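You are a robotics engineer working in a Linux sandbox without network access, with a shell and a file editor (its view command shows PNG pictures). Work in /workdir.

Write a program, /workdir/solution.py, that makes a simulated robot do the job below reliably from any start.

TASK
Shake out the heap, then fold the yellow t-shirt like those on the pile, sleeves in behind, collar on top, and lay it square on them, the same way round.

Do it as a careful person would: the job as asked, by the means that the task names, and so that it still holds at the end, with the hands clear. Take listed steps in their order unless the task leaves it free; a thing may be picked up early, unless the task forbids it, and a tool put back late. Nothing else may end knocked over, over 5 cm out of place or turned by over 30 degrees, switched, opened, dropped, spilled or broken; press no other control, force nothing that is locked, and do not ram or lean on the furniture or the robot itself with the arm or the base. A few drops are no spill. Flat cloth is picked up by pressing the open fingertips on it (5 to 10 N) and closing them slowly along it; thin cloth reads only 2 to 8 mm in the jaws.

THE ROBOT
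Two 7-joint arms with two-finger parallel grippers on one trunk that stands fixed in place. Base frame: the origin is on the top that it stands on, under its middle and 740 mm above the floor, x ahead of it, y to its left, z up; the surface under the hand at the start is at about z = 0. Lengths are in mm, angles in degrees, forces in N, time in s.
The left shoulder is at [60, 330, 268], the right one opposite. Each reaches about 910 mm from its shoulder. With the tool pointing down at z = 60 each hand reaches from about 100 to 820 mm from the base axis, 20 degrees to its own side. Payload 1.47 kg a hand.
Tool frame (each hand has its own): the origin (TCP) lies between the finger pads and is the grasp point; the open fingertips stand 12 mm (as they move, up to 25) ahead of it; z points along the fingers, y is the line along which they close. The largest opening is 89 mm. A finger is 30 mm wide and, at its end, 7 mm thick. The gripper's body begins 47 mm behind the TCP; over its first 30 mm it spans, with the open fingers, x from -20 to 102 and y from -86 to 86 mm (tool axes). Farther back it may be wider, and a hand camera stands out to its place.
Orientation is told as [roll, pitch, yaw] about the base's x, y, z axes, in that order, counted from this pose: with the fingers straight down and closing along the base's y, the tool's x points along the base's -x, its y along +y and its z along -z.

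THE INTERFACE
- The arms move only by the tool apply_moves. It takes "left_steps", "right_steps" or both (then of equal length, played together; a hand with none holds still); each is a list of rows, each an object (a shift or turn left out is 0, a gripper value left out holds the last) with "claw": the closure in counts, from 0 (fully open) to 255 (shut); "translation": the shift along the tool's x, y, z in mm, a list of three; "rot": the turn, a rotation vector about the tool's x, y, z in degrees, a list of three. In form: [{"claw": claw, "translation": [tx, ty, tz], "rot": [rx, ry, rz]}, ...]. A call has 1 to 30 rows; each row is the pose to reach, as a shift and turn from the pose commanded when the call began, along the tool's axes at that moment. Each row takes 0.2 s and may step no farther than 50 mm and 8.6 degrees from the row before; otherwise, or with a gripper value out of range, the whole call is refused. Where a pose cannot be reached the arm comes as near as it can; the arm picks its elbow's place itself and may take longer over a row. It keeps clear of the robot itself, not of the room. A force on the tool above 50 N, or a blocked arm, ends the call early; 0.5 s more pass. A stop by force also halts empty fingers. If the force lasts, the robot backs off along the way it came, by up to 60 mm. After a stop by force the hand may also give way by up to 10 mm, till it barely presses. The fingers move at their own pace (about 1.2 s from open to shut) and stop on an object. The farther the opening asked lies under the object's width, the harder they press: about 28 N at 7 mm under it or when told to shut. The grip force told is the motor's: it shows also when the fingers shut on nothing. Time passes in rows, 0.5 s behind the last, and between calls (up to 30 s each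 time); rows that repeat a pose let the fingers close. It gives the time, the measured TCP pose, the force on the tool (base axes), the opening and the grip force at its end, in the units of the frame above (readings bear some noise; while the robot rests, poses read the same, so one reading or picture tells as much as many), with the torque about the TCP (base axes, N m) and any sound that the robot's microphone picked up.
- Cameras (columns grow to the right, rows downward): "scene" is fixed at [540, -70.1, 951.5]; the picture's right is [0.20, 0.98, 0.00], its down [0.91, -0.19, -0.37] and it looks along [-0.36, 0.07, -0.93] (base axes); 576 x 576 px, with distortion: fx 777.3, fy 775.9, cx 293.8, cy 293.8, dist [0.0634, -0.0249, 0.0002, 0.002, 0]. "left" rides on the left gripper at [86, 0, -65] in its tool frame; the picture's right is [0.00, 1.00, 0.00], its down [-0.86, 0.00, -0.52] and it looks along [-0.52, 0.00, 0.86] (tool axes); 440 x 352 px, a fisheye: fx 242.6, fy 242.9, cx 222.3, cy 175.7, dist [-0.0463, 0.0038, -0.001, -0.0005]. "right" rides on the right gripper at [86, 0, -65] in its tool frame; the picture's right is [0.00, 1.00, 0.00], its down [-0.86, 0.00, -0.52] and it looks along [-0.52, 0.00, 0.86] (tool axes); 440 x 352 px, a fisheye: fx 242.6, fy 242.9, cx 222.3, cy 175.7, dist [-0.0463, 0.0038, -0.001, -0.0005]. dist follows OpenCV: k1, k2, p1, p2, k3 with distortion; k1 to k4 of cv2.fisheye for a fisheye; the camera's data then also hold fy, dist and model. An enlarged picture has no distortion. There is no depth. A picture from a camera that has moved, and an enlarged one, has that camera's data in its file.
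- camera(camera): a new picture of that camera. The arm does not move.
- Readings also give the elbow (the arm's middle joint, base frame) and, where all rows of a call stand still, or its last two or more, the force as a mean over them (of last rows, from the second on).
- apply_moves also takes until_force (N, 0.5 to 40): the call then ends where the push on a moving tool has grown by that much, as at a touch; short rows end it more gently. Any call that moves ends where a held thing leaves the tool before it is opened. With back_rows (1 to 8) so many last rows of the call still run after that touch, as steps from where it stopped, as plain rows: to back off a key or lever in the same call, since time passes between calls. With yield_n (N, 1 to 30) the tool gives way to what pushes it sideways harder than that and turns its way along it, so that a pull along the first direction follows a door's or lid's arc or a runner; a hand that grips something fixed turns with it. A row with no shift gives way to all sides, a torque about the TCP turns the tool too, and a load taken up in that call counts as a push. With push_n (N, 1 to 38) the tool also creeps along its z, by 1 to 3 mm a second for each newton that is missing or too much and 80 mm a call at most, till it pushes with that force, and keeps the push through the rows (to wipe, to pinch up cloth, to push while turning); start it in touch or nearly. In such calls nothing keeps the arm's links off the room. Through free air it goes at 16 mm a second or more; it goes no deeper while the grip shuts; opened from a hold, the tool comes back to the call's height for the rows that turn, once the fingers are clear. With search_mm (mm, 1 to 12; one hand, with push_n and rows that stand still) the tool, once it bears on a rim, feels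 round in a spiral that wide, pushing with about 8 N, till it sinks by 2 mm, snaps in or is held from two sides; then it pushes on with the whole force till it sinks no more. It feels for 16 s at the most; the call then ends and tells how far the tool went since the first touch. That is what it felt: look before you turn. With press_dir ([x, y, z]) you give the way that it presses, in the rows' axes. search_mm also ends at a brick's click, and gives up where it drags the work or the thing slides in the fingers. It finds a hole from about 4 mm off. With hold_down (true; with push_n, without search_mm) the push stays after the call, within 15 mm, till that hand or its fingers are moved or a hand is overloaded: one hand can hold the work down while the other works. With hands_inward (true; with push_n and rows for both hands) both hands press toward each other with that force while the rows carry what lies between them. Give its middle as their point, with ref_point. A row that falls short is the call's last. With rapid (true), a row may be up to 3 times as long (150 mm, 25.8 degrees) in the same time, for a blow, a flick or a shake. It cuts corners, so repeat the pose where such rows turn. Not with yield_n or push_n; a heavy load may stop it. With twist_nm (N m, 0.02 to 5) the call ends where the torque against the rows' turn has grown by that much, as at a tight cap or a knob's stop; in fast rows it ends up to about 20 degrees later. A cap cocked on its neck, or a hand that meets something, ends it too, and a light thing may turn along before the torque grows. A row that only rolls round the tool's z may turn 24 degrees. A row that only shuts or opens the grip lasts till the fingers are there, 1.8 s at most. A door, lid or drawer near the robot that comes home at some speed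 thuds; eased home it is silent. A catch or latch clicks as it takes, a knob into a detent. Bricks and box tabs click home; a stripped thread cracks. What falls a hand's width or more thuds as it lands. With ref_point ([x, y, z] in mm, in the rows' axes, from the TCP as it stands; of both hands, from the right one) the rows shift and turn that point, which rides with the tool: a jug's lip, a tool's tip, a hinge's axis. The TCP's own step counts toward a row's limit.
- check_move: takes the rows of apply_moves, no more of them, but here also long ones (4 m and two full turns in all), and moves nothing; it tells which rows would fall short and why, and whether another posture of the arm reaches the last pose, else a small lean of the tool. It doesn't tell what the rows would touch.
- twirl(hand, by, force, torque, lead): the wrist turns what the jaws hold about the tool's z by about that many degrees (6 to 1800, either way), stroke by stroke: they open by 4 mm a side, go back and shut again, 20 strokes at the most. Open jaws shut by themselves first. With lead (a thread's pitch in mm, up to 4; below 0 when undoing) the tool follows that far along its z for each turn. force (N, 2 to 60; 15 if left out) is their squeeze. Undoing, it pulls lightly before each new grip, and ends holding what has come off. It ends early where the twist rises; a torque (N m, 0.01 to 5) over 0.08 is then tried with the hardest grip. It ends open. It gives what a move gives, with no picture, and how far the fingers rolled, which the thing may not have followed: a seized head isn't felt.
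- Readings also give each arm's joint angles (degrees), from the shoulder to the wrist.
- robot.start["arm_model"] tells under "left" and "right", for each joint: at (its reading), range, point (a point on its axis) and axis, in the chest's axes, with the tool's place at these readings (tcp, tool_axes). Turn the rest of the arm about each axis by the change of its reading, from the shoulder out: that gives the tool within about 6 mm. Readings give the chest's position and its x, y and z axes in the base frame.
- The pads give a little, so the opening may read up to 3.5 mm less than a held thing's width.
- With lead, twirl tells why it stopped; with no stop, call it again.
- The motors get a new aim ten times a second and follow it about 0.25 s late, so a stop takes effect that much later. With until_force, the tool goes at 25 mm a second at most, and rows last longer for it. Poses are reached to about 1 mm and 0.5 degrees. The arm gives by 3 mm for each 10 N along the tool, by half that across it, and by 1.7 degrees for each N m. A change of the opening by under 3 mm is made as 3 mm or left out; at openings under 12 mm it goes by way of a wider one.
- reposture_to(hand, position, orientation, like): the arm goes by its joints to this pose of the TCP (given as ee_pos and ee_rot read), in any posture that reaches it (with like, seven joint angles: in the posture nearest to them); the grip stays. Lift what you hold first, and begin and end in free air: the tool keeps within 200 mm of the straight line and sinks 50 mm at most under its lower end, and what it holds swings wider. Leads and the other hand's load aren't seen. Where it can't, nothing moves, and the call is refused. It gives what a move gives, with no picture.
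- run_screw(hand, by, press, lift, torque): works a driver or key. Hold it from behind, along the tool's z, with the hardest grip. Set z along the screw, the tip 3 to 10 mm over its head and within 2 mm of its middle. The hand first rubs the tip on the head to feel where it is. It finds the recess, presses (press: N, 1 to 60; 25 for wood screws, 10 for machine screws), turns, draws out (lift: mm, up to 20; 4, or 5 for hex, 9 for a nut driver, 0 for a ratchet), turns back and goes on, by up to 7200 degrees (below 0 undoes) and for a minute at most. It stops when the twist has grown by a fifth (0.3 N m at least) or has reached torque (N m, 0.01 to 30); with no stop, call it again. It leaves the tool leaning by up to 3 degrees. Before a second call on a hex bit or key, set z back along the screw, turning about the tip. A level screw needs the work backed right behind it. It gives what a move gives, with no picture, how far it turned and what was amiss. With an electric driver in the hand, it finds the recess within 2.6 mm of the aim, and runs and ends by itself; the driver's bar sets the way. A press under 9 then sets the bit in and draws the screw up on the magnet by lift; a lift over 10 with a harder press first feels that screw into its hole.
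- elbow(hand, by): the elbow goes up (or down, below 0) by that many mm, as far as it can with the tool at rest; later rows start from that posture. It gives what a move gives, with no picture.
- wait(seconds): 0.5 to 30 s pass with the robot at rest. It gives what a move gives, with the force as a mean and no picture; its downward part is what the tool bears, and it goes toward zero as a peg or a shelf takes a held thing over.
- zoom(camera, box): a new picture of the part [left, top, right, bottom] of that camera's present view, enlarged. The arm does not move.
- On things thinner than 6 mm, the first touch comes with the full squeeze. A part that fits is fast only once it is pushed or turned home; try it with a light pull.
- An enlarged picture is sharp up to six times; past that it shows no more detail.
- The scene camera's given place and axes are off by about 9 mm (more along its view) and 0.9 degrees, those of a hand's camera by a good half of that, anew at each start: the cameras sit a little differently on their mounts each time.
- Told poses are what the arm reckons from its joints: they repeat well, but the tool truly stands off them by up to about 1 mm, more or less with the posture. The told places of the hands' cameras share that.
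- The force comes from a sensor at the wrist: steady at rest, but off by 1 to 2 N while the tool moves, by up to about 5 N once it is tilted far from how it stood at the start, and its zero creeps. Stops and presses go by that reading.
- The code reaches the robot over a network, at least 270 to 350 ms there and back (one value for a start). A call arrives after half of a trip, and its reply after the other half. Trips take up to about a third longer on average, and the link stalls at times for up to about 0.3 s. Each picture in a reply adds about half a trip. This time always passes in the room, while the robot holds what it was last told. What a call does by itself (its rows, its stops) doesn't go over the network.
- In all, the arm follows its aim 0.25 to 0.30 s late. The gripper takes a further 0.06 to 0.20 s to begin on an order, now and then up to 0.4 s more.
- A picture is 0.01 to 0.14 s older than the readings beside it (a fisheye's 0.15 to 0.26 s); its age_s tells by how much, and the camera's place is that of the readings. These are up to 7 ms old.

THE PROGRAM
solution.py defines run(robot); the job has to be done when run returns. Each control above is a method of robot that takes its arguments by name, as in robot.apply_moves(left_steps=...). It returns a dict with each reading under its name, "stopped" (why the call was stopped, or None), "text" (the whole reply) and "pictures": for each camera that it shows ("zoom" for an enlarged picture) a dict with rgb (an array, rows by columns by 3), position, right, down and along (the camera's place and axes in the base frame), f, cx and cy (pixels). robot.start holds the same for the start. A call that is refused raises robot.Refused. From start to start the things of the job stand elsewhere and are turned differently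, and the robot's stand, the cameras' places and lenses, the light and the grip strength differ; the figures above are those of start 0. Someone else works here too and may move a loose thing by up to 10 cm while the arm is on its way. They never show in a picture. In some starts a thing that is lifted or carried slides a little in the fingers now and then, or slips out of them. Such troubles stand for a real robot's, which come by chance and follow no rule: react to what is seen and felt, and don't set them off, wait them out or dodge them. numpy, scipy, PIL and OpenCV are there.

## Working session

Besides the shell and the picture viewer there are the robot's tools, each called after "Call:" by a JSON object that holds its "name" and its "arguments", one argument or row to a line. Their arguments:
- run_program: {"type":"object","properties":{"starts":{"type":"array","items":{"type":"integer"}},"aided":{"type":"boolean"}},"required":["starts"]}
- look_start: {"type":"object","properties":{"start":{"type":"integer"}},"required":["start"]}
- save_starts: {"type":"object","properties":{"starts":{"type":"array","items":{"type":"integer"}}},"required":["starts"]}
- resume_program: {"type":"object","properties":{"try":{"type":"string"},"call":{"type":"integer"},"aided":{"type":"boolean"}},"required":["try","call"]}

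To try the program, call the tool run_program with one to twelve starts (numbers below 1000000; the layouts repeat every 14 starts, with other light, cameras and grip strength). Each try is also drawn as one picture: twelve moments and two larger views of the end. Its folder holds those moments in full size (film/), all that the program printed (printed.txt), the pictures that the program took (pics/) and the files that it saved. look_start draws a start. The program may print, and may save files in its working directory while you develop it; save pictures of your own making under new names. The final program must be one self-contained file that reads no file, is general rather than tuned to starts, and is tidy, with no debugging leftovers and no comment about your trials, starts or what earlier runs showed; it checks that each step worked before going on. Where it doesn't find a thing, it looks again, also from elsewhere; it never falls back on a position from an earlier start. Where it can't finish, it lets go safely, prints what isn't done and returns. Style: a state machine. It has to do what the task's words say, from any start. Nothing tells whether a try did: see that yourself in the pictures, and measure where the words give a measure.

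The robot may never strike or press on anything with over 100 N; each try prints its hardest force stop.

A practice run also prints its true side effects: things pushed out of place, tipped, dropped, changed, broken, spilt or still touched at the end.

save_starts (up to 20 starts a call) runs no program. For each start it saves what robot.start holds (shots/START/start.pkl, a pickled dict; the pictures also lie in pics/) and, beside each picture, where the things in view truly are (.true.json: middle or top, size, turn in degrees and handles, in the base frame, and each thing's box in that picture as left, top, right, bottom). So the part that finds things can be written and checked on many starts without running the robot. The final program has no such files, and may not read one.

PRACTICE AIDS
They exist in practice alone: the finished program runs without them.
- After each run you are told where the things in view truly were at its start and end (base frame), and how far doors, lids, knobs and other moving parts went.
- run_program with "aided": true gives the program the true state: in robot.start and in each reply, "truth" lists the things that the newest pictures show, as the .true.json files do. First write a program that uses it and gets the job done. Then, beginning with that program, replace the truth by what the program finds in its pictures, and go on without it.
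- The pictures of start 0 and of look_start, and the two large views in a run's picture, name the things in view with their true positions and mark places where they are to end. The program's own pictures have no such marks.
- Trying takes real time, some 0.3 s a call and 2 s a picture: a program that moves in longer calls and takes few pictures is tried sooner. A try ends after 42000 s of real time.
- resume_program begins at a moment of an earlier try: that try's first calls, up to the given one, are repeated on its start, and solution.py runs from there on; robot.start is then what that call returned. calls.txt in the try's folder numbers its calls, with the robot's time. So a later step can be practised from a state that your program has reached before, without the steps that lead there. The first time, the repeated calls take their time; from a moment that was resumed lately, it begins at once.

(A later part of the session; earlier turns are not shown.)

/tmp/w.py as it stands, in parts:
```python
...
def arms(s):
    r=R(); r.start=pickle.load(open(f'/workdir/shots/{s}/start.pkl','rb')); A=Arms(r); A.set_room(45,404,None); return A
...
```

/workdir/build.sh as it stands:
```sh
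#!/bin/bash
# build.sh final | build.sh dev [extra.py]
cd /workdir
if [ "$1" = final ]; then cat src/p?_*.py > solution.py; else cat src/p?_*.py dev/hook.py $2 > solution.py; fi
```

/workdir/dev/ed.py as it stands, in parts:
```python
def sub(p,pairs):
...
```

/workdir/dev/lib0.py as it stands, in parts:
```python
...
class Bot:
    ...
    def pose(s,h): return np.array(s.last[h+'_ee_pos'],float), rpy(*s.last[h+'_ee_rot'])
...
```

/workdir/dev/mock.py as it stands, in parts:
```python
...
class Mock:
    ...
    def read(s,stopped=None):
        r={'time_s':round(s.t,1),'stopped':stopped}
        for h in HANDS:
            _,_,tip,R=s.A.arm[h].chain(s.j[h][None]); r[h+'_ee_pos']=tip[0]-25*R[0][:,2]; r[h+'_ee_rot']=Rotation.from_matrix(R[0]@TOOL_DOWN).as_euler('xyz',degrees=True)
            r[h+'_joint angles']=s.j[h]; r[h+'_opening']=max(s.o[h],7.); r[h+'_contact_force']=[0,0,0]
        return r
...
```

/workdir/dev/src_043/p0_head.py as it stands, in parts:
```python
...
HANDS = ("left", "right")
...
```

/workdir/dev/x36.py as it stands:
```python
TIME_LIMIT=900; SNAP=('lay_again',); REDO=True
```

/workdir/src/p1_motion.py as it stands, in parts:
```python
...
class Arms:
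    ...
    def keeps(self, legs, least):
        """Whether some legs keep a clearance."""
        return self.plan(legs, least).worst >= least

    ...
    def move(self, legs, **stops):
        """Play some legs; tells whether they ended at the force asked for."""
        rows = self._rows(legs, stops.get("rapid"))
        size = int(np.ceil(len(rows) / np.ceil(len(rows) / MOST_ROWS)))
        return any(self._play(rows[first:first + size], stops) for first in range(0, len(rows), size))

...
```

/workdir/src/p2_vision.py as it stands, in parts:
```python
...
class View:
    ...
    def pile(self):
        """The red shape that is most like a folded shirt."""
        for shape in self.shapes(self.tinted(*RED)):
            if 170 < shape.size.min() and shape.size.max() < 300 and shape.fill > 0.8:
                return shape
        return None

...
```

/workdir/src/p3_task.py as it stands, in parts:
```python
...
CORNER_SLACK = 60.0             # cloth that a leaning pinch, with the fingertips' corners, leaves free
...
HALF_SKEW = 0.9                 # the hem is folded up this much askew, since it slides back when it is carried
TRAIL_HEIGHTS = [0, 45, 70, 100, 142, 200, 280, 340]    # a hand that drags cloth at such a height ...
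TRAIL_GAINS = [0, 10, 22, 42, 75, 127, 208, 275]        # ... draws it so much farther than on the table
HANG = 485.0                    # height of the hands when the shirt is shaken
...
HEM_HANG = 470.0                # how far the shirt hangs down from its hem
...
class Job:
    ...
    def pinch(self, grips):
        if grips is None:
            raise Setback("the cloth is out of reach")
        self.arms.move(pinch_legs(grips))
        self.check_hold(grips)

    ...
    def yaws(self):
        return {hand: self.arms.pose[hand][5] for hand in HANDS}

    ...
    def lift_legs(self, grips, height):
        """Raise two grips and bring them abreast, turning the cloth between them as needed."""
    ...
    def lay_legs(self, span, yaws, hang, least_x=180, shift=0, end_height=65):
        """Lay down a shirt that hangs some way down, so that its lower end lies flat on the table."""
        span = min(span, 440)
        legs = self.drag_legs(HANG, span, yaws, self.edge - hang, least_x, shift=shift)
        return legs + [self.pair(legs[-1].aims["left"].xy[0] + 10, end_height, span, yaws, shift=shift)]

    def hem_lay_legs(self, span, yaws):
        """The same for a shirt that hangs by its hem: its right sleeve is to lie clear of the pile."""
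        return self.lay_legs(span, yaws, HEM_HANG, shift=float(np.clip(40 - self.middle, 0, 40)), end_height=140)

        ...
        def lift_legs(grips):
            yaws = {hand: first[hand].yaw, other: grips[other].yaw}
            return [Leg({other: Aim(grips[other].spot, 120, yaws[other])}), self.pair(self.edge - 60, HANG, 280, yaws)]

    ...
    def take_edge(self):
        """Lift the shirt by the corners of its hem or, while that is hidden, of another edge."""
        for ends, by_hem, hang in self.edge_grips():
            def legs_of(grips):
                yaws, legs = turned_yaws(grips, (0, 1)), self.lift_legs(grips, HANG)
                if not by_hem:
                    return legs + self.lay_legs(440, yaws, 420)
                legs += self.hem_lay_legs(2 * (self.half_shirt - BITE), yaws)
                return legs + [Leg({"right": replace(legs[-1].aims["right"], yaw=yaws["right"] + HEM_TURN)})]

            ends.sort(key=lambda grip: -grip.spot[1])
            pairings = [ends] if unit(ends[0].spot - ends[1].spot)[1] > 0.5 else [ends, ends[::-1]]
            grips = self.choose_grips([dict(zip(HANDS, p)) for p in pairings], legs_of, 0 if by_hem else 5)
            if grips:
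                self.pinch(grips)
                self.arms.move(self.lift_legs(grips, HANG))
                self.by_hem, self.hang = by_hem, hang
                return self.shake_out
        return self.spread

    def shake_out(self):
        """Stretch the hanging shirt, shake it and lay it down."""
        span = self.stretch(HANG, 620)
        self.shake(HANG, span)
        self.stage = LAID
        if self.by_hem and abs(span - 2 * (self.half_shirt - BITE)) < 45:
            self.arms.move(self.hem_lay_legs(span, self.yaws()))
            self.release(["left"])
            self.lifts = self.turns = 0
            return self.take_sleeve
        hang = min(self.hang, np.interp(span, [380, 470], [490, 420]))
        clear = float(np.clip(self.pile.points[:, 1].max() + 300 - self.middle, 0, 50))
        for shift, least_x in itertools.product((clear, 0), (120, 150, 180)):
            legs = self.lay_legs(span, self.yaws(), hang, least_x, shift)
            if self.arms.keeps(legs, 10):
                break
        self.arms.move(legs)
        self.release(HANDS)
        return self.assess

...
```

```bash
cd /workdir && python3 - <<'E'
exec(open('dev/ed.py').read())
sub('p3_task.py',[
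("TRAIL_HEIGHTS = [0, 45, 70, 100, 142, 200, 280, 340]    # a hand that drags cloth at such a height ...\nTRAIL_GAINS = [0, 10, 22, 42, 75, 127, 208, 275]        # ...",
 "TRAIL_HEIGHTS = [0, 45, 70, 100, 142, 200, 280, 340, 400]   # a hand that drags cloth at such a height ...\nTRAIL_GAINS = [0, 10, 22, 42, 75, 127, 208, 275, 335]       # ..."),
("""    def hem_lay_legs(self, span, yaws):
        \"\"\"The same for a shirt that hangs by its hem: its right sleeve is to lie clear of the pile.\"\"\"
        return self.lay_legs(span, yaws, HEM_HANG, shift""",
"""    def hem_lay_legs(self, span, yaws, hang=HEM_HANG):
        \"\"\"The same for a shirt that hangs by its hem: its right sleeve is to lie clear of the pile.\"\"\"
        return self.lay_legs(span, yaws, hang, shift"""),
("""                self.pinch(grips)
                self.arms.move(self.lift_legs(grips, HANG))
                self.by_hem, self.hang = by_hem, hang
""","""                self.pinch(grips)
                by_corner = np.array([by_hem and self.arms.pose[hand][3] < -6 for hand in HANDS])
                self.arms.move(self.lift_legs(grips, HANG))
                self.by_hem, self.hang = by_hem, hang + CORNER_SLACK * (by_corner + by_corner.any() / 4)
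"""),
("""            self.arms.move(self.hem_lay_legs(span, self.yaws()))
""","""            legs = self.hem_lay_legs(span, self.yaws(), self.hang)
            self.arms.move(legs if self.arms.keeps(legs, 0) else self.hem_lay_legs(span, self.yaws()))
"""),
("hang = min(self.hang, np.interp(","hang = min(np.min(self.hang), np.interp("),
])
E
./build.sh dev && DX=-24 DY=-12 H=4 N=22 dev/m2.sh 0f 0 ; grep -n "drag end" /tmp/mock/log0f.txt /tmp/mock/log0.txt | head; sed -n 1,80p dev/mock.py
```

```text
0f cpu 52 sim 291 survey spread shake_out take_edge shake_out take_slee lay_and_f turn_over lay_and_f fold_far_ fold_in_h carry short 40  pat inspect spread let_go | Not done: the shirt is not folded and laid on the pile.
     {survey: [99, 40, 12, 17, 14], assess: [31, 23, 20, 15, 21], spread: [85, 19, 21, 26, 15], shake_ou: [92, 20, 18, 24, 23], take_edg: [99, 16, 33, 19, 11], take_sle: [12, 46, 19, 25, 25], lay_and_: [99, 16, 19, 27, 38], turn_ove: [99, 11, 26, 12, 7], fold_far: [88, 36, -2, 29, 22], fold_in_: [4, 13, 32, 24, 26], carry: [14, 20, 10, 44, 24], pat: [43, 68, 19, 25, 11], inspect: [99, 85, 17, 3, 11], let_go: [48, 60,
0 cpu 52 sim 291 survey spread shake_out take_edge shake_out take_slee lay_and_f turn_over lay_and_f fold_far_ fold_in_h carry short 40  pat inspect spread let_go | Not done: the shirt is not folded and laid on the pile.
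     {survey: [99, 40, 12, 17, 14], assess: [31, 23, 20, 15, 21], spread: [85, 19, 21, 26, 15], shake_ou: [92, 20, 18, 24, 23], take_edg: [99, 16, 33, 19, 11], take_sle: [12, 46, 19, 25, 25], lay_and_: [99, 16, 19, 27, 38], turn_ove: [99, 11, 26, 12, 7], fold_far: [88, 36, -2, 29, 22], fold_in_: [4, 13, 32, 24, 26], carry: [14, 20, 10, 44, 24], pat: [43, 68, 19, 25, 11], inspect: [99, 85, 17, 3, 11], let_go: [48, 60,
L0f
   ?? best between -10 (22,17) leg 0 L[276, -251, 193, -8, -32, 247] R[190, -276, 140, -16, 0, 180]
   ?? best between -14 (21,17) leg 0 L[276, -251, 193, -24, -24, 112] R[190, -276, 140, -16, 0, 180]
   ?? best between 2 (21,22) leg 0 L[297, -300, 110, 0, -24, 90] R[145, -276, 118, -16, 16, 105]
   ?? best between 3 (22,22) leg 0 L[297, -300, 110, 0, -28, 270] R[145, -276, 118, -16, 16, 105]
L0
   ?? best between -10 (22,17) leg 0 L[276, -251, 193, -8, -32, 247] R[190, -276, 140, -16, 0, 180]
   ?? best between -14 (21,17) leg 0 L[276, -251, 193, -24, -24, 112] R[190, -276, 140, -16, 0, 180]
   ?? best between 2 (21,22) leg 0 L[297, -300, 110, 0, -24, 90] R[145, -276, 118, -16, 16, 105]
   ?? best between 3 (22,22) leg 0 L[297, -300, 110, 0, -28, 270] R[145, -276, 118, -16, 16, 105]
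/tmp/mock/log0f.txt:48:   drag end [([120.0, 53.0], 105), ([120.0, -379.0], 105)]
/tmp/mock/log0f.txt:69:   drag end [([180.0, 30.0], 386), ([180.0, -276.0], 327)]
/tmp/mock/log0f.txt:101:   drag end [([70.0, 37.0], 90), ([57.0, -328.0], 45)]
/tmp/mock/log0f.txt:126:   drag end [([70.0, 37.0], 71), ([-15.0, -328.0], 45)]
/tmp/mock/log0.txt:48:   drag end [([120.0, 53.0], 105), ([120.0, -379.0], 105)]
/tmp/mock/log0.txt:69:   drag end [([180.0, 30.0], 386), ([180.0, -276.0], 327)]
/tmp/mock/log0.txt:101:   drag end [([70.0, 37.0], 90), ([57.0, -328.0], 45)]
/tmp/mock/log0.txt:126:   drag end [([70.0, 37.0], 71), ([-15.0, -328.0], 45)]
"kinematic mock with scripted cloth outlines, to catch bugs and check reach"
import pickle,sys,os,time
src=open(os.environ.get('SRC','/workdir/solution.py')).read(); exec(src)
LAY={0:(45,403,(143,-528),185,(265,-276)),1:(0,503,(256,-484),177,(369,-226)),3:(0,503,(281,-333),179,(359,-59)),4:(0,503,(285,-330),186,(360,-55)),6:(0,503,(264,-434),176,(313,-166)),7:(0,453,(172,-569),188,(311,-318)),8:(0,453,(198,-584),179,(269,-308)),10:(0,503,(296,-334),179,(344,-24)),11:(0,453,(216,-575),184,(303,-295)),12:(0,503,(320,-339),172,(386,-54))}
HALF=np.array([(0,177),(290,177),(295,215),(360,260),(438,138),(462,78),(478,58),(458,25),(458,0)],float); SHIRT=np.vstack([HALF,HALF[::-1]*[1,-1]])
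HEAP=np.array([(118,-62),(80,30),(10,95),(-22,104),(-60,50),(-80,20),(-119,0),(-100,-30),(-50,-70),(30,-95),(70,-80)],float)
class Mock:
    mock=True
    class Refused(Exception): pass
    def __init__(s,S,flip=False):
        s.start=pickle.load(open(f'/workdir/shots/{S}/start.pkl','rb')); s.L=LAY[S]; s.A=Arms(s); s.j={h:s.A.joints(h) for h in HANDS}; s.t=0; s.o={h:88. for h in HANDS}; s.done=[]; s.flip=flip
        s.B=Arms(s); w=heading(s.L[3]); s.B.set_room(s.L[0],s.L[1],Shape(np.round(to_pixels([np.array(s.L[2])+a*w+b*leftward(w) for a,b in((114,101),(114,-101),(-114,-101),(-114,101))])).astype(np.int32)[:,None])); s.low=(99,'');s.lean={}
    def read(s,stopped=None):
        r={'time_s':round(s.t,1),'stopped':stopped}
        for h in HANDS:
            _,_,tip,R=s.A.arm[h].chain(s.j[h][None]); r[h+'_ee_pos']=tip[0]-25*R[0][:,2]; r[h+'_ee_rot']=Rotation.from_matrix(R[0]@TOOL_DOWN).as_euler('xyz',degrees=True)
            r[h+'_joint angles']=s.j[h]; r[h+'_opening']=max(s.o[h],7.); r[h+'_contact_force']=[0,0,0]
        return r
    def watch(s):
        b={h:s.B.arm[h].balls(s.j[h][None]) for h in HANDS}; st=s.spy.state
        g=[gaps(b['left'],BALL_RADII,b['right'],BALL_RADII)[0,0]]+[s.B.room_gap(b[h])[0] for h in HANDS]
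        ln=[np.degrees(np.arccos(-s.A.arm[h].chain(s.j[h][None])[3][0][2,2].clip(-1,1))) for h in HANDS]
        if min(g)<2: print('   LOW',st,np.round(g),why(s.B,Plan({h:np.r_[s.B.arm[h].chain(s.j[h][None])[2][0],0,0,0] for h in HANDS},s.j)))
        e=s.lean.setdefault(st,[99,99,99,0,0]); s.lean[st]=[min(a,int(x)) for a,x in zip(e,g)]+[max(a,int(x)) for a,x in zip(e[3:],ln)]
    def apply_moves(s,rapid=False,until_force=None,**k):
        base={h:s.A.arm[h].chain(s.j[h][None])[2:] for h in HANDS}; n=len(next(iter(k.values()))); assert n<=30; prev={h:(np.zeros(3),np.zeros(3)) for h in HANDS}
        for i in range(n):
            for key,rows in k.items():
                h=key[:-6]; row=rows[i]; R0=base[h][1][0]; t=np.array(row['translation']); rv=np.array(row['rot'])
                da=np.degrees((Rotation.from_rotvec(prev[h][1],degrees=True).inv()*Rotation.from_rotvec(rv,degrees=True)).magnitude())
                if np.linalg.norm(t-prev[h][0])>50*(3 if rapid else 1) or da>8.6*(3 if rapid else 1): raise s.Refused(f'row too long {np.linalg.norm(t-prev[h][0])} {da}')
                prev[h]=(t,rv); R=R0@Rotation.from_rotvec(rv,degrees=True).as_matrix(); tip=base[h][0][0]-25*R0[:,2]+R0@t+25*R[:,2]
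                for it in range(4):
                    P,ax,p,Rc=s.A.arm[h].chain(s.j[h][None]); e=np.r_[(tip-p[0])/300,Rotation.from_matrix(R@Rc[0].T).as_rotvec()]
                    J=np.c_[np.cross(ax[0],p[0]-P[0])/300,ax[0]].T; s.j[h]=s.j[h]+np.degrees(np.linalg.pinv(J,1e-3)@e)*(.5 if it==0 else 1)
                    lim=np.array(s.start['arm_model'][h]['range']); s.j[h]=np.clip(s.j[h],lim[:,0],lim[:,1])
                if 'claw' in row: s.o[h]=88.8*(1-row['claw']/255)
            s.t+=.2; s.watch()
            if until_force and abs(np.diff([(s.B.arm[h].chain(s.j[h][None])[2])[0,1] for h in HANDS]))>{'spread':450,'take_edge':328}.get(s.prev,380): s.t+=.85; return s.read('touch')
        s.t+=.85; return s.read()
    def check_move(s,**k): return {'text':'every row is in reach','stopped':None}
    def reposture_to(s,hand,position,orientation,like):
        a=s.j[hand].copy()
        for f in np.linspace(0,1,10): s.j[hand]=a+f*(np.array(like)-a); s.watch()
        s.t+=3; return s.read()
    def zoom(s,camera,box):
        ang,E,pc,pw,hc=s.L; j=s.spy.job; st=s.spy.state; im=np.zeros((1400,1700,3),np.uint8); im[:]=(35,60,35)
        def poly(P,c): cv2.fillPoly(im,[np.round(np.c_[800-np.array(P)[:,1],900-np.array(P)[:,0]]).astype(np.int32)],c)
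        rect=lambda a,b,c,d:[(a,c),(b,c),(b,d),(a,d)]
        poly(rect(E-700,E,-900,800),(90,125,150)); poly(rect(E-480,E-30,pc[1]+415,pc[1]+990),(65,100,70))
        for k in range(9): poly(rect(E-455+50*k,E-453+50*k,pc[1]+440,pc[1]+965),(110,140,110)); poly(rect(E-455,E-55,pc[1]+440+50*k,pc[1]+442+50*k),(110,140,110))
        C=j.middle or 0; x0=(j.fold_line or 0)+float(os.environ.get('DX',-10)); Y=(170,125,35); last=[x for x in s.done if x not in('assess','survey','let_go')]
        if st!='assess' and st not in s.done[-1:]: pass
        prev=s.prev if st=='assess' else None
        ROT=float(os.environ.get('ROT',-8)) if ang else 0
        def rot(P): o=np.array([x0,C+200]); return (np.array(P)-o)@Rotation.from_euler('z',ROT,degrees=True).as_matrix()[:2,:2].T+o+[0,float(os.environ.get('DY',0))]
        if st=='spread': sg=1 if s.o['left']<20 else -1; poly([(E-170,C+240*sg),(E-110,C-100*sg),(E-190,C-220*sg),(E-240,C-100*sg)],Y)
        elif st=='take_sleeve': poly(np.clip(SHIRT,[200,-999],999)+[E-462-49+float(os.environ.get("SX",0)),C+np.clip(40-C,0,40)+float(os.environ.get("SY",0))],Y)
        elif prev=='shake_out': poly((np.array([(0,177),(0,-177),(-260,-177),(-300,-230),(-330,-170),(-330,170),(-300,230),(-260,177)])@Rotation.from_euler('z',12,degrees=True).as_matrix()[:2,:2])+[E-85,C],Y)
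        elif prev=='lay_and_fold_near_side':
            poly(rot(np.clip(SHIRT[:,::-1],[-105,-999],999)+[x0+105,C-200]),Y)
            if s.flip: poly(rect(x0+80,x0+125,C+80,C+125),(150,50,40)); s.flip=False
        elif prev=='fold_far_side': poly(rot(np.clip(SHIRT[:,::-1],[-100,-999],[100,999])*np.c_[1+SHIRT[:,0]/5500,SHIRT[:,0]*0+1]+[x0+108,C-200]),Y)
        elif prev=='fold_in_half': poly(rot(rect(x0,x0+210,C+30,C+275)),Y)
        elif st in('assess','survey'): poly(HEAP+hc,Y)
        _,_,tip,R=s.B.arm[camera].chain(s.j[camera][None]); R=R[0]; pos=tip[0]+R@[86,0,-90]; ax=np.array([R@[0,1,0],R@[-.856,0,-.517],R@[-.517,0,.856]])
        K=np.array([[197.5,0,225],[0,197.5,291],[0,0,1]]); Hm=lambda z:K@ax@np.c_[[0,-1,0],[-1,0,0],np.array([900,800,z])-pos]
        out=cv2.warpPerspective(im,Hm(0),(440,440)); im[:]=0; w=heading(pw); poly([np.array(pc)+a*w+b*leftward(w) for a,b in rect(-114,114,-101,101)],(130,50,40)); poly([np.array(pc)+a*w+b*leftward(w) for a,b in rect(60,64,-40,40)],(80,30,25))
        top=cv2.warpPerspective(im,Hm(40),(440,440)); out=np.where(top[...,:1]>60,top,out); F=s.B.frame; s.t+=.5
        return {**s.read(),'pictures':{'zoom':dict(rgb=out,position=F.T@pos,right=F.T@ax[0],down=F.T@ax[1],along=F.T@ax[2],f=197.5,cx=225,cy=291)}}
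    prev=None
if __name__=='__main__':
    os.makedirs('/tmp/mock',exist_ok=True); os.chdir('/tmp/mock')
    for kv in sys.argv[2:]: k,v=kv.split('='); globals()[k]=eval(v)
    for S in sys.argv[1].split(','):
        m=Mock(int(S.rstrip('f')),S.endswith('f')); t=time.time(); out=sys.stdout; sys.stdout=open(f'/tmp/mock/log{S}.txt','w')
        Spy.__setattr__=lambda s,k,v:(setattr(m,'prev',s.__dict__.get('state')) if k=='state' else None,object.__setattr__(s,k,v))[0]
        MOST_STEPS=int(os.environ.get('N',20)); run(m); sys.stdout.close(); sys.stdout=out; L=open(f'/tmp/mock/log{S}.txt').read().split('\n')
        print(S,f'cpu {time.time()-t:.0f} sim {m.t:.0f}',' '.join(l[3:12] for l in L if (l.startswith('==') or 'short' in l) and 'assess' not in l),'|',L[-2][:150]); print('    ',{k[:8]:v for k,v in m.lean.items()})
```

```bash
cd /workdir && echo "TIME_LIMIT=900; REDO=True" > dev/x36.py && ./build.sh dev dev/x36.py && rm -rf dev/src_044 && cp -r src dev/src_044
```

```text
(no output)
```

Call:
{"name": "run_program", "arguments": {
  "starts": [308,322,336,350,297,300,307,301,302,305,295,303],
  "aided": true
}}

```text
start 308: the program ran to its end; ended at 561 s after 167 calls; force stops 0; side effects: none; picture: runs/044_start308/film.png
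truly, at the start (base frame, mm): yellow t-shirt middle [384.0, -8.0, 30.0], its own corners (two of the hem, then the upper outer ends) [[449.0, 39.0, 2.0], [369.0, 19.0, 4.0], [325.0, 56.0, 1.0], [488.0, -22.0, 1.0]], the middle of its top edge [301.0, -69.0, 9.0], 18% lying open; folded red t-shirt middle [475.0, -271.0, 31.0], turned 140.0 degrees; folded grey t-shirt middle [479.0, -277.0, 10.0], turned 138.0 degrees; black thumb nut middle [671.0, -287.0, 7.0], turned 45.0 degrees; black thumb nut middle [713.0, -244.0, 7.0], turned 45.0 degrees; spare sealer middle [705.0, -469.0, 56.0], turned 135.0 degrees; jaw cover middle [769.0, -405.0, 21.0], turned 135.0 degrees; scrap tray middle [613.0, -533.0, 13.0], turned 135.0 degrees; burnt element middle [800.0, -374.0, 19.0], turned 135.0 degrees; strip rest middle [800.0, -374.0, 8.0], turned 135.0 degrees; new element middle [831.0, -342.0, 19.0], turned 135.0 degrees; spare sealer arm middle [847.0, -611.0, 245.0], turned to 115.0 degrees (shut 0.0, open 115.0)
truly, at the end (base frame, mm): yellow t-shirt middle [483.0, -268.0, 53.0], its own corners (two of the hem, then the upper outer ends) [[462.0, -390.0, 54.0], [393.0, -315.0, 49.0], [460.0, -315.0, 56.0], [508.0, -363.0, 51.0]], the middle of its top edge [388.0, -362.0, 37.0], 29% lying open; folded red t-shirt middle [475.0, -271.0, 31.0], turned 140.0 degrees; folded grey t-shirt middle [479.0, -277.0, 10.0], turned 138.0 degrees; black thumb nut middle [671.0, -287.0, 7.0], turned 45.0 degrees; black thumb nut middle [713.0, -244.0, 7.0], turned 45.0 degrees
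truly, parts that move: spare sealer arm turns from 0 (shut) to 115 (open) degrees: 115 at the start, 115 to 115 on the way, 115 at the end

start 322: the program ran to its end; ended at 913 s after 263 calls; force stops 0; side effects: none; picture: runs/044_start322/film.png
truly, at the start (base frame, mm): yellow t-shirt middle [383.0, -8.0, 30.0], its own corners (two of the hem, then the upper outer ends) [[449.0, 39.0, 2.0], [368.0, 19.0, 4.0], [325.0, 55.0, 1.0], [487.0, -22.0, 1.0]], the middle of its top edge [301.0, -69.0, 9.0], 18% lying open; folded red t-shirt middle [475.0, -272.0, 31.0], turned 140.0 degrees; folded grey t-shirt middle [479.0, -277.0, 10.0], turned 138.0 degrees; black thumb nut middle [671.0, -287.0, 7.0], turned 45.0 degrees; black thumb nut middle [713.0, -244.0, 7.0], turned 45.0 degrees; spare sealer middle [705.0, -469.0, 56.0], turned 135.0 degrees; scrap tray middle [613.0, -533.0, 13.0], turned 135.0 degrees
truly, at the end (base frame, mm): yellow t-shirt middle [211.0, 39.0, 6.0], its own corners (two of the hem, then the upper outer ends) [[469.0, -74.0, 3.0], [311.0, -199.0, 4.0], [96.0, 139.0, 5.0], [320.0, 272.0, -1.0]], the middle of its top edge [50.0, 181.0, 2.0], 72% lying open; black thumb nut middle [713.0, -244.0, 7.0], turned 45.0 degrees; black thumb nut middle [671.0, -287.0, 7.0], turned 45.0 degrees; folded red t-shirt middle [479.0, -273.0, 31.0], turned 141.0 degrees; folded grey t-shirt middle [481.0, -278.0, 10.0], turned 138.0 degrees; new element middle [831.0, -343.0, 19.0], turned 135.0 degrees
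truly, parts that move: spare sealer arm turns from 0 (shut) to 115 (open) degrees: 115 at the start, 115 to 115 on the way, 115 at the end

start 336: the program ran to its end; ended at 990 s after 280 calls; force stops 0; side effects: none; picture: runs/044_start336/film.png
truly, at the start (base frame, mm): yellow t-shirt middle [384.0, -8.0, 30.0], its own corners (two of the hem, then the upper outer ends) [[449.0, 39.0, 2.0], [369.0, 19.0, 4.0], [325.0, 56.0, 1.0], [488.0, -22.0, 1.0]], the middle of its top edge [301.0, -69.0, 9.0], 18% lying open; folded red t-shirt middle [475.0, -271.0, 31.0], turned 140.0 degrees; folded grey t-shirt middle [479.0, -277.0, 10.0], turned 138.0 degrees; black thumb nut middle [671.0, -287.0, 7.0], turned 45.0 degrees; black thumb nut middle [713.0, -244.0, 7.0], turned 45.0 degrees; spare sealer middle [705.0, -469.0, 56.0], turned 135.0 degrees; jaw cover middle [769.0, -405.0, 21.0], turned 135.0 degrees; scrap tray middle [613.0, -533.0, 13.0], turned 135.0 degrees
truly, at the end (base frame, mm): yellow t-shirt middle [493.0, -269.0, 55.0], its own corners (two of the hem, then the upper outer ends) [[464.0, -397.0, 47.0], [374.0, -310.0, 50.0], [453.0, -294.0, 62.0], [545.0, -325.0, 50.0]], the middle of its top edge [414.0, -362.0, 43.0], 28% lying open; folded red t-shirt middle [475.0, -271.0, 31.0], turned 140.0 degrees; folded grey t-shirt middle [479.0, -277.0, 10.0], turned 138.0 degrees; black thumb nut middle [671.0, -287.0, 7.0], turned 45.0 degrees; black thumb nut middle [713.0, -244.0, 7.0], turned 45.0 degrees
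truly, parts that move: spare sealer arm turns from 0 (shut) to 115 (open) degrees: 115 at the start, 115 to 115 on the way, 115 at the end

start 350: the program ran to its end; ended at 399 s after 120 calls; force stops 0; side effects: none; picture: runs/044_start350/film.png
truly, at the start (base frame, mm): yellow t-shirt middle [383.0, -9.0, 30.0], its own corners (two of the hem, then the upper outer ends) [[449.0, 38.0, 2.0], [369.0, 18.0, 4.0], [325.0, 55.0, 1.0], [487.0, -23.0, 1.0]], the middle of its top edge [301.0, -69.0, 9.0], 18% lying open; folded red t-shirt middle [475.0, -272.0, 31.0], turned 140.0 degrees; folded grey t-shirt middle [479.0, -277.0, 10.0], turned 137.0 degrees; black thumb nut middle [671.0, -287.0, 7.0], turned 45.0 degrees
truly, at the end (base frame, mm): yellow t-shirt middle [480.0, -270.0, 52.0], its own corners (two of the hem, then the upper outer ends) [[496.0, -427.0, 42.0], [381.0, -305.0, 47.0], [417.0, -307.0, 52.0], [528.0, -322.0, 49.0]], the middle of its top edge [399.0, -372.0, 36.0], 31% lying open; folded red t-shirt middle [475.0, -272.0, 31.0], turned 140.0 degrees; folded grey t-shirt middle [479.0, -277.0, 10.0], turned 137.0 degrees; black thumb nut middle [671.0, -287.0, 7.0], turned 45.0 degrees; black thumb nut middle [713.0, -245.0, 7.0], turned 45.0 degrees
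truly, parts that move: spare sealer arm turns from 0 (shut) to 115 (open) degrees: 115 at the start, 115 to 115 on the way, 115 at the end

start 297: the program ran to its end; ended at 767 s after 222 calls; force stops 0; side effects: none; picture: runs/044_start297/film.png
truly, at the start (base frame, mm): yellow t-shirt middle [359.0, -59.0, 30.0], its own corners (two of the hem, then the upper outer ends) [[440.0, -55.0, 2.0], [361.0, -28.0, 4.0], [345.0, 27.0, 1.0], [439.0, -127.0, 1.0]], the middle of its top edge [257.0, -65.0, 9.0], 18% lying open; folded red t-shirt middle [281.0, -333.0, 31.0], turned 89.0 degrees; folded grey t-shirt middle [284.0, -336.0, 10.0], turned 87.0 degrees
truly, at the end (base frame, mm): yellow t-shirt middle [292.0, -330.0, 55.0], its own corners (two of the hem, then the upper outer ends) [[187.0, -386.0, 47.0], [187.0, -284.0, 49.0], [246.0, -284.0, 73.0], [288.0, -402.0, 50.0]], the middle of its top edge [162.0, -334.0, 43.0], 29% lying open; folded red t-shirt middle [279.0, -332.0, 31.0], turned 89.0 degrees; folded grey t-shirt middle [282.0, -335.0, 10.0], turned 87.0 degrees; black thumb nut middle [372.0, -477.0, 7.0], turned 0.0 degrees; black thumb nut middle [432.0, -477.0, 7.0], turned 0.0 degrees
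truly, parts that move: spare sealer arm turns from 0 (shut) to 115 (open) degrees: 115 at the start, 115 to 115 on the way, 115 at the end

start 300: the program ran to its end; ended at 618 s after 180 calls; force stops 0; side effects: none; picture: runs/044_start300/film.png
truly, at the start (base frame, mm): yellow t-shirt middle [313.0, -166.0, 30.0], its own corners (two of the hem, then the upper outer ends) [[394.0, -167.0, 2.0], [317.0, -135.0, 4.0], [304.0, -80.0, 1.0], [389.0, -239.0, 1.0]], the middle of its top edge [211.0, -166.0, 9.0], 18% lying open; folded red t-shirt middle [264.0, -434.0, 31.0], turned 86.0 degrees; folded grey t-shirt middle [266.0, -433.0, 10.0], turned 83.0 degrees; black thumb nut middle [372.0, -577.0, 7.0], turned 0.0 degrees; black thumb nut middle [432.0, -577.0, 7.0], turned 0.0 degrees; jaw cover middle [358.0, -730.0, 21.0], turned 90.0 degrees
truly, at the end (base frame, mm): yellow t-shirt middle [290.0, -434.0, 55.0], its own corners (two of the hem, then the upper outer ends) [[177.0, -492.0, 50.0], [205.0, -332.0, 46.0], [227.0, -378.0, 67.0], [296.0, -497.0, 50.0]], the middle of its top edge [158.0, -442.0, 43.0], 29% lying open; folded red t-shirt middle [264.0, -434.0, 31.0], turned 86.0 degrees; folded grey t-shirt middle [266.0, -433.0, 10.0], turned 83.0 degrees; black thumb nut middle [372.0, -577.0, 7.0], turned 0.0 degrees; black thumb nut middle [432.0, -577.0, 7.0], turned 0.0 degrees; white sample pot middle [437.0, 595.0, 20.0], turned 90.0 degrees; red sample pot middle [352.0, 595.0, 20.0], turned 90.0 degrees
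truly, parts that move: spare sealer arm turns from 0 (shut) to 115 (open) degrees: 115 at the start, 115 to 115 on the way, 115 at the end

start 307: the program ran to its end; ended at 326 s after 97 calls; force stops 0; side effects: none; picture: runs/044_start307/film.png
truly, at the start (base frame, mm): yellow t-shirt middle [329.0, -149.0, 30.0], its own corners (two of the hem, then the upper outer ends) [[399.0, -189.0, 2.0], [348.0, -125.0, 4.0], [363.0, -70.0, 1.0], [360.0, -250.0, 1.0]], the middle of its top edge [240.0, -100.0, 9.0], 18% lying open; black thumb nut middle [432.0, -577.0, 7.0], turned 0.0 degrees; black thumb nut middle [372.0, -577.0, 7.0], turned 0.0 degrees; folded red t-shirt middle [278.0, -428.0, 31.0], turned 97.0 degrees; folded grey t-shirt middle [278.0, -436.0, 10.0], turned 95.0 degrees; new element middle [446.0, -730.0, 19.0], turned 90.0 degrees; burnt element middle [402.0, -730.0, 19.0], turned 90.0 degrees; jaw cover middle [358.0, -730.0, 21.0], turned 90.0 degrees; strip rest middle [402.0, -730.0, 8.0], turned 90.0 degrees; spare sealer middle [267.0, -730.0, 56.0], turned 90.0 degrees
truly, at the end (base frame, mm): yellow t-shirt middle [297.0, -424.0, 55.0], its own corners (two of the hem, then the upper outer ends) [[200.0, -508.0, 47.0], [198.0, -400.0, 64.0], [244.0, -387.0, 67.0], [313.0, -466.0, 50.0]], the middle of its top edge [172.0, -454.0, 43.0], 28% lying open; folded red t-shirt middle [278.0, -428.0, 31.0], turned 97.0 degrees; folded grey t-shirt middle [278.0, -436.0, 10.0], turned 95.0 degrees; black thumb nut middle [372.0, -577.0, 7.0], turned 0.0 degrees; black thumb nut middle [432.0, -577.0, 7.0], turned 0.0 degrees; white sample pot middle [437.0, 595.0, 20.0], turned 90.0 degrees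; red sample pot middle [352.0, 595.0, 20.0], turned 90.0 degrees
truly, parts that move: spare sealer arm turns from 0 (shut) to 115 (open) degrees: 115 at the start, 115 to 115 on the way, 115 at the end

start 301: the program ran to its end; ended at 936 s after 274 calls; force stops 0; side effects: none; picture: runs/044_start301/film.png
truly, at the start (base frame, mm): yellow t-shirt middle [311.0, -318.0, 30.0], its own corners (two of the hem, then the upper outer ends) [[392.0, -326.0, 2.0], [318.0, -288.0, 4.0], [309.0, -232.0, 1.0], [381.0, -397.0, 1.0]], the middle of its top edge [210.0, -311.0, 9.0], 18% lying open; folded red t-shirt middle [172.0, -569.0, 31.0], turned 98.0 degrees; folded grey t-shirt middle [172.0, -578.0, 10.0], turned 95.0 degrees; black thumb nut middle [322.0, -727.0, 7.0], turned 0.0 degrees; black thumb nut middle [382.0, -727.0, 7.0], turned 0.0 degrees
truly, at the end (base frame, mm): yellow t-shirt middle [229.0, 23.0, 7.0], its own corners (two of the hem, then the upper outer ends) [[171.0, -222.0, 6.0], [334.0, -237.0, 9.0], [469.0, 144.0, -5.0], [160.0, 177.0, 38.0]], the middle of its top edge [198.0, 238.0, 2.0], 70% lying open; folded red t-shirt middle [172.0, -569.0, 31.0], turned 98.0 degrees

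start 302: the program ran to its end; ended at 800 s after 224 calls; force stops 0; side effects: none; picture: runs/044_start302/film.png
truly, at the start (base frame, mm): yellow t-shirt middle [269.0, -308.0, 30.0], its own corners (two of the hem, then the upper outer ends) [[341.0, -344.0, 2.0], [286.0, -282.0, 4.0], [298.0, -227.0, 1.0], [305.0, -407.0, 1.0]], the middle of its top edge [177.0, -263.0, 9.0], 18% lying open; folded red t-shirt middle [198.0, -584.0, 31.0], turned 89.0 degrees; folded grey t-shirt middle [201.0, -586.0, 10.0], turned 86.0 degrees; black thumb nut middle [382.0, -727.0, 7.0], turned 0.0 degrees; black thumb nut middle [322.0, -727.0, 7.0], turned 0.0 degrees
truly, at the end (base frame, mm): yellow t-shirt middle [215.0, -579.0, 54.0], its own corners (two of the hem, then the upper outer ends) [[105.0, -670.0, 49.0], [98.0, -519.0, 46.0], [158.0, -532.0, 65.0], [235.0, -640.0, 50.0]], the middle of its top edge [86.0, -586.0, 43.0], 29% lying open; folded red t-shirt middle [194.0, -581.0, 31.0], turned 89.0 degrees; white sample pot middle [387.0, 445.0, 20.0], turned 90.0 degrees; folded grey t-shirt middle [197.0, -583.0, 10.0], turned 86.0 degrees; red sample pot middle [302.0, 445.0, 20.0], turned 90.0 degrees; black thumb nut middle [322.0, -727.0, 7.0], turned 0.0 degrees; green sample pot middle [302.0, 535.0, 20.0], turned 90.0 degrees; black thumb nut middle [382.0, -727.0, 7.0], turned 0.0 degrees; orange sample pot middle [382.0, 625.0, 20.0], turned 90.0 degrees

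start 305: the program ran to its end; ended at 922 s after 257 calls; force stops 0; side effects: none; picture: runs/044_start305/film.png
truly, at the start (base frame, mm): yellow t-shirt middle [303.0, -295.0, 30.0], its own corners (two of the hem, then the upper outer ends) [[384.0, -302.0, 2.0], [310.0, -265.0, 4.0], [300.0, -209.0, 1.0], [374.0, -373.0, 1.0]], the middle of its top edge [202.0, -289.0, 9.0], 18% lying open; folded red t-shirt middle [216.0, -575.0, 31.0], turned 94.0 degrees; folded grey t-shirt middle [216.0, -581.0, 10.0], turned 92.0 degrees; black thumb nut middle [382.0, -727.0, 7.0], turned 0.0 degrees; black thumb nut middle [322.0, -727.0, 7.0], turned 0.0 degrees
truly, at the end (base frame, mm): yellow t-shirt middle [207.0, -103.0, 13.0], its own corners (two of the hem, then the upper outer ends) [[102.0, 136.0, 10.0], [226.0, -25.0, 21.0], [283.0, -183.0, 10.0], [426.0, -64.0, 9.0]], the middle of its top edge [280.0, -129.0, 2.0], 39% lying open; folded red t-shirt middle [215.0, -577.0, 31.0], turned 94.0 degrees; folded grey t-shirt middle [215.0, -583.0, 10.0], turned 91.0 degrees

start 295: the program ran to its end; ended at 315 s after 95 calls; force stops 0; side effects: none; picture: runs/044_start295/film.png
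truly, at the start (base frame, mm): yellow t-shirt middle [369.0, -226.0, 30.0], its own corners (two of the hem, then the upper outer ends) [[445.0, -251.0, 2.0], [382.0, -198.0, 4.0], [386.0, -141.0, 1.0], [418.0, -319.0, 1.0]], the middle of its top edge [271.0, -195.0, 9.0], 18% lying open; folded red t-shirt middle [256.0, -484.0, 31.0], turned 87.0 degrees; black thumb nut middle [432.0, -627.0, 7.0], turned 0.0 degrees; black thumb nut middle [372.0, -627.0, 7.0], turned 0.0 degrees; folded grey t-shirt middle [259.0, -485.0, 10.0], turned 84.0 degrees; burnt element middle [402.0, -780.0, 19.0], turned 90.0 degrees; jaw cover middle [358.0, -780.0, 21.0], turned 90.0 degrees; new element middle [446.0, -780.0, 19.0], turned 90.0 degrees; strip rest middle [402.0, -780.0, 8.0], turned 90.0 degrees; spare sealer middle [267.0, -780.0, 56.0], turned 90.0 degrees
truly, at the end (base frame, mm): yellow t-shirt middle [261.0, -492.0, 54.0], its own corners (two of the hem, then the upper outer ends) [[146.0, -544.0, 46.0], [161.0, -422.0, 46.0], [183.0, -440.0, 62.0], [261.0, -564.0, 50.0]], the middle of its top edge [136.0, -515.0, 41.0], 29% lying open; folded red t-shirt middle [256.0, -484.0, 31.0], turned 87.0 degrees; folded grey t-shirt middle [259.0, -485.0, 10.0], turned 84.0 degrees; white sample pot middle [437.0, 545.0, 20.0], turned 90.0 degrees; black thumb nut middle [372.0, -627.0, 7.0], turned 0.0 degrees; red sample pot middle [352.0, 545.0, 20.0], turned 90.0 degrees; black thumb nut middle [432.0, -627.0, 7.0], turned 0.0 degrees; spare sealer middle [267.0, -780.0, 56.0], turned 90.0 degrees
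truly, parts that move: spare sealer arm turns from 0 (shut) to 115 (open) degrees: 115 at the start, 115 to 115 on the way, 115 at the end

start 303: the program ran to its end; ended at 384 s after 112 calls; force stops 0; side effects: none; picture: runs/044_start303/film.png
truly, at the start (base frame, mm): yellow t-shirt middle [305.0, -163.0, 30.0], its own corners (two of the hem, then the upper outer ends) [[384.0, -176.0, 2.0], [313.0, -133.0, 4.0], [308.0, -76.0, 1.0], [369.0, -246.0, 1.0]], the middle of its top edge [204.0, -148.0, 9.0], 18% lying open; black thumb nut middle [372.0, -577.0, 7.0], turned 0.0 degrees; folded red t-shirt middle [279.0, -434.0, 31.0], turned 91.0 degrees; black thumb nut middle [432.0, -577.0, 7.0], turned 0.0 degrees; folded grey t-shirt middle [282.0, -438.0, 10.0], turned 89.0 degrees; jaw cover middle [358.0, -730.0, 21.0], turned 90.0 degrees; burnt element middle [402.0, -730.0, 19.0], turned 90.0 degrees; new element middle [446.0, -730.0, 19.0], turned 90.0 degrees; spare sealer middle [267.0, -730.0, 56.0], turned 90.0 degrees; strip rest middle [402.0, -730.0, 8.0], turned 90.0 degrees; scrap tray middle [157.0, -710.0, 13.0], turned 90.0 degrees; spare sealer arm middle [267.0, -931.0, 245.0], turned to 115.0 degrees (shut 0.0, open 115.0)
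truly, at the end (base frame, mm): yellow t-shirt middle [292.0, -439.0, 54.0], its own corners (two of the hem, then the upper outer ends) [[179.0, -524.0, 49.0], [195.0, -388.0, 43.0], [233.0, -392.0, 70.0], [302.0, -506.0, 50.0]], the middle of its top edge [165.0, -462.0, 43.0], 29% lying open; folded red t-shirt middle [279.0, -434.0, 31.0], turned 91.0 degrees; folded grey t-shirt middle [282.0, -438.0, 10.0], turned 89.0 degrees; black thumb nut middle [372.0, -577.0, 7.0], turned 0.0 degrees; black thumb nut middle [432.0, -577.0, 7.0], turned 0.0 degrees; white sample pot middle [437.0, 595.0, 20.0], turned 90.0 degrees; red sample pot middle [352.0, 595.0, 20.0], turned 90.0 degrees
truly, parts that move: spare sealer arm turns from 0 (shut) to 115 (open) degrees: 115 at the start, 115 to 115 on the way, 115 at the end
```

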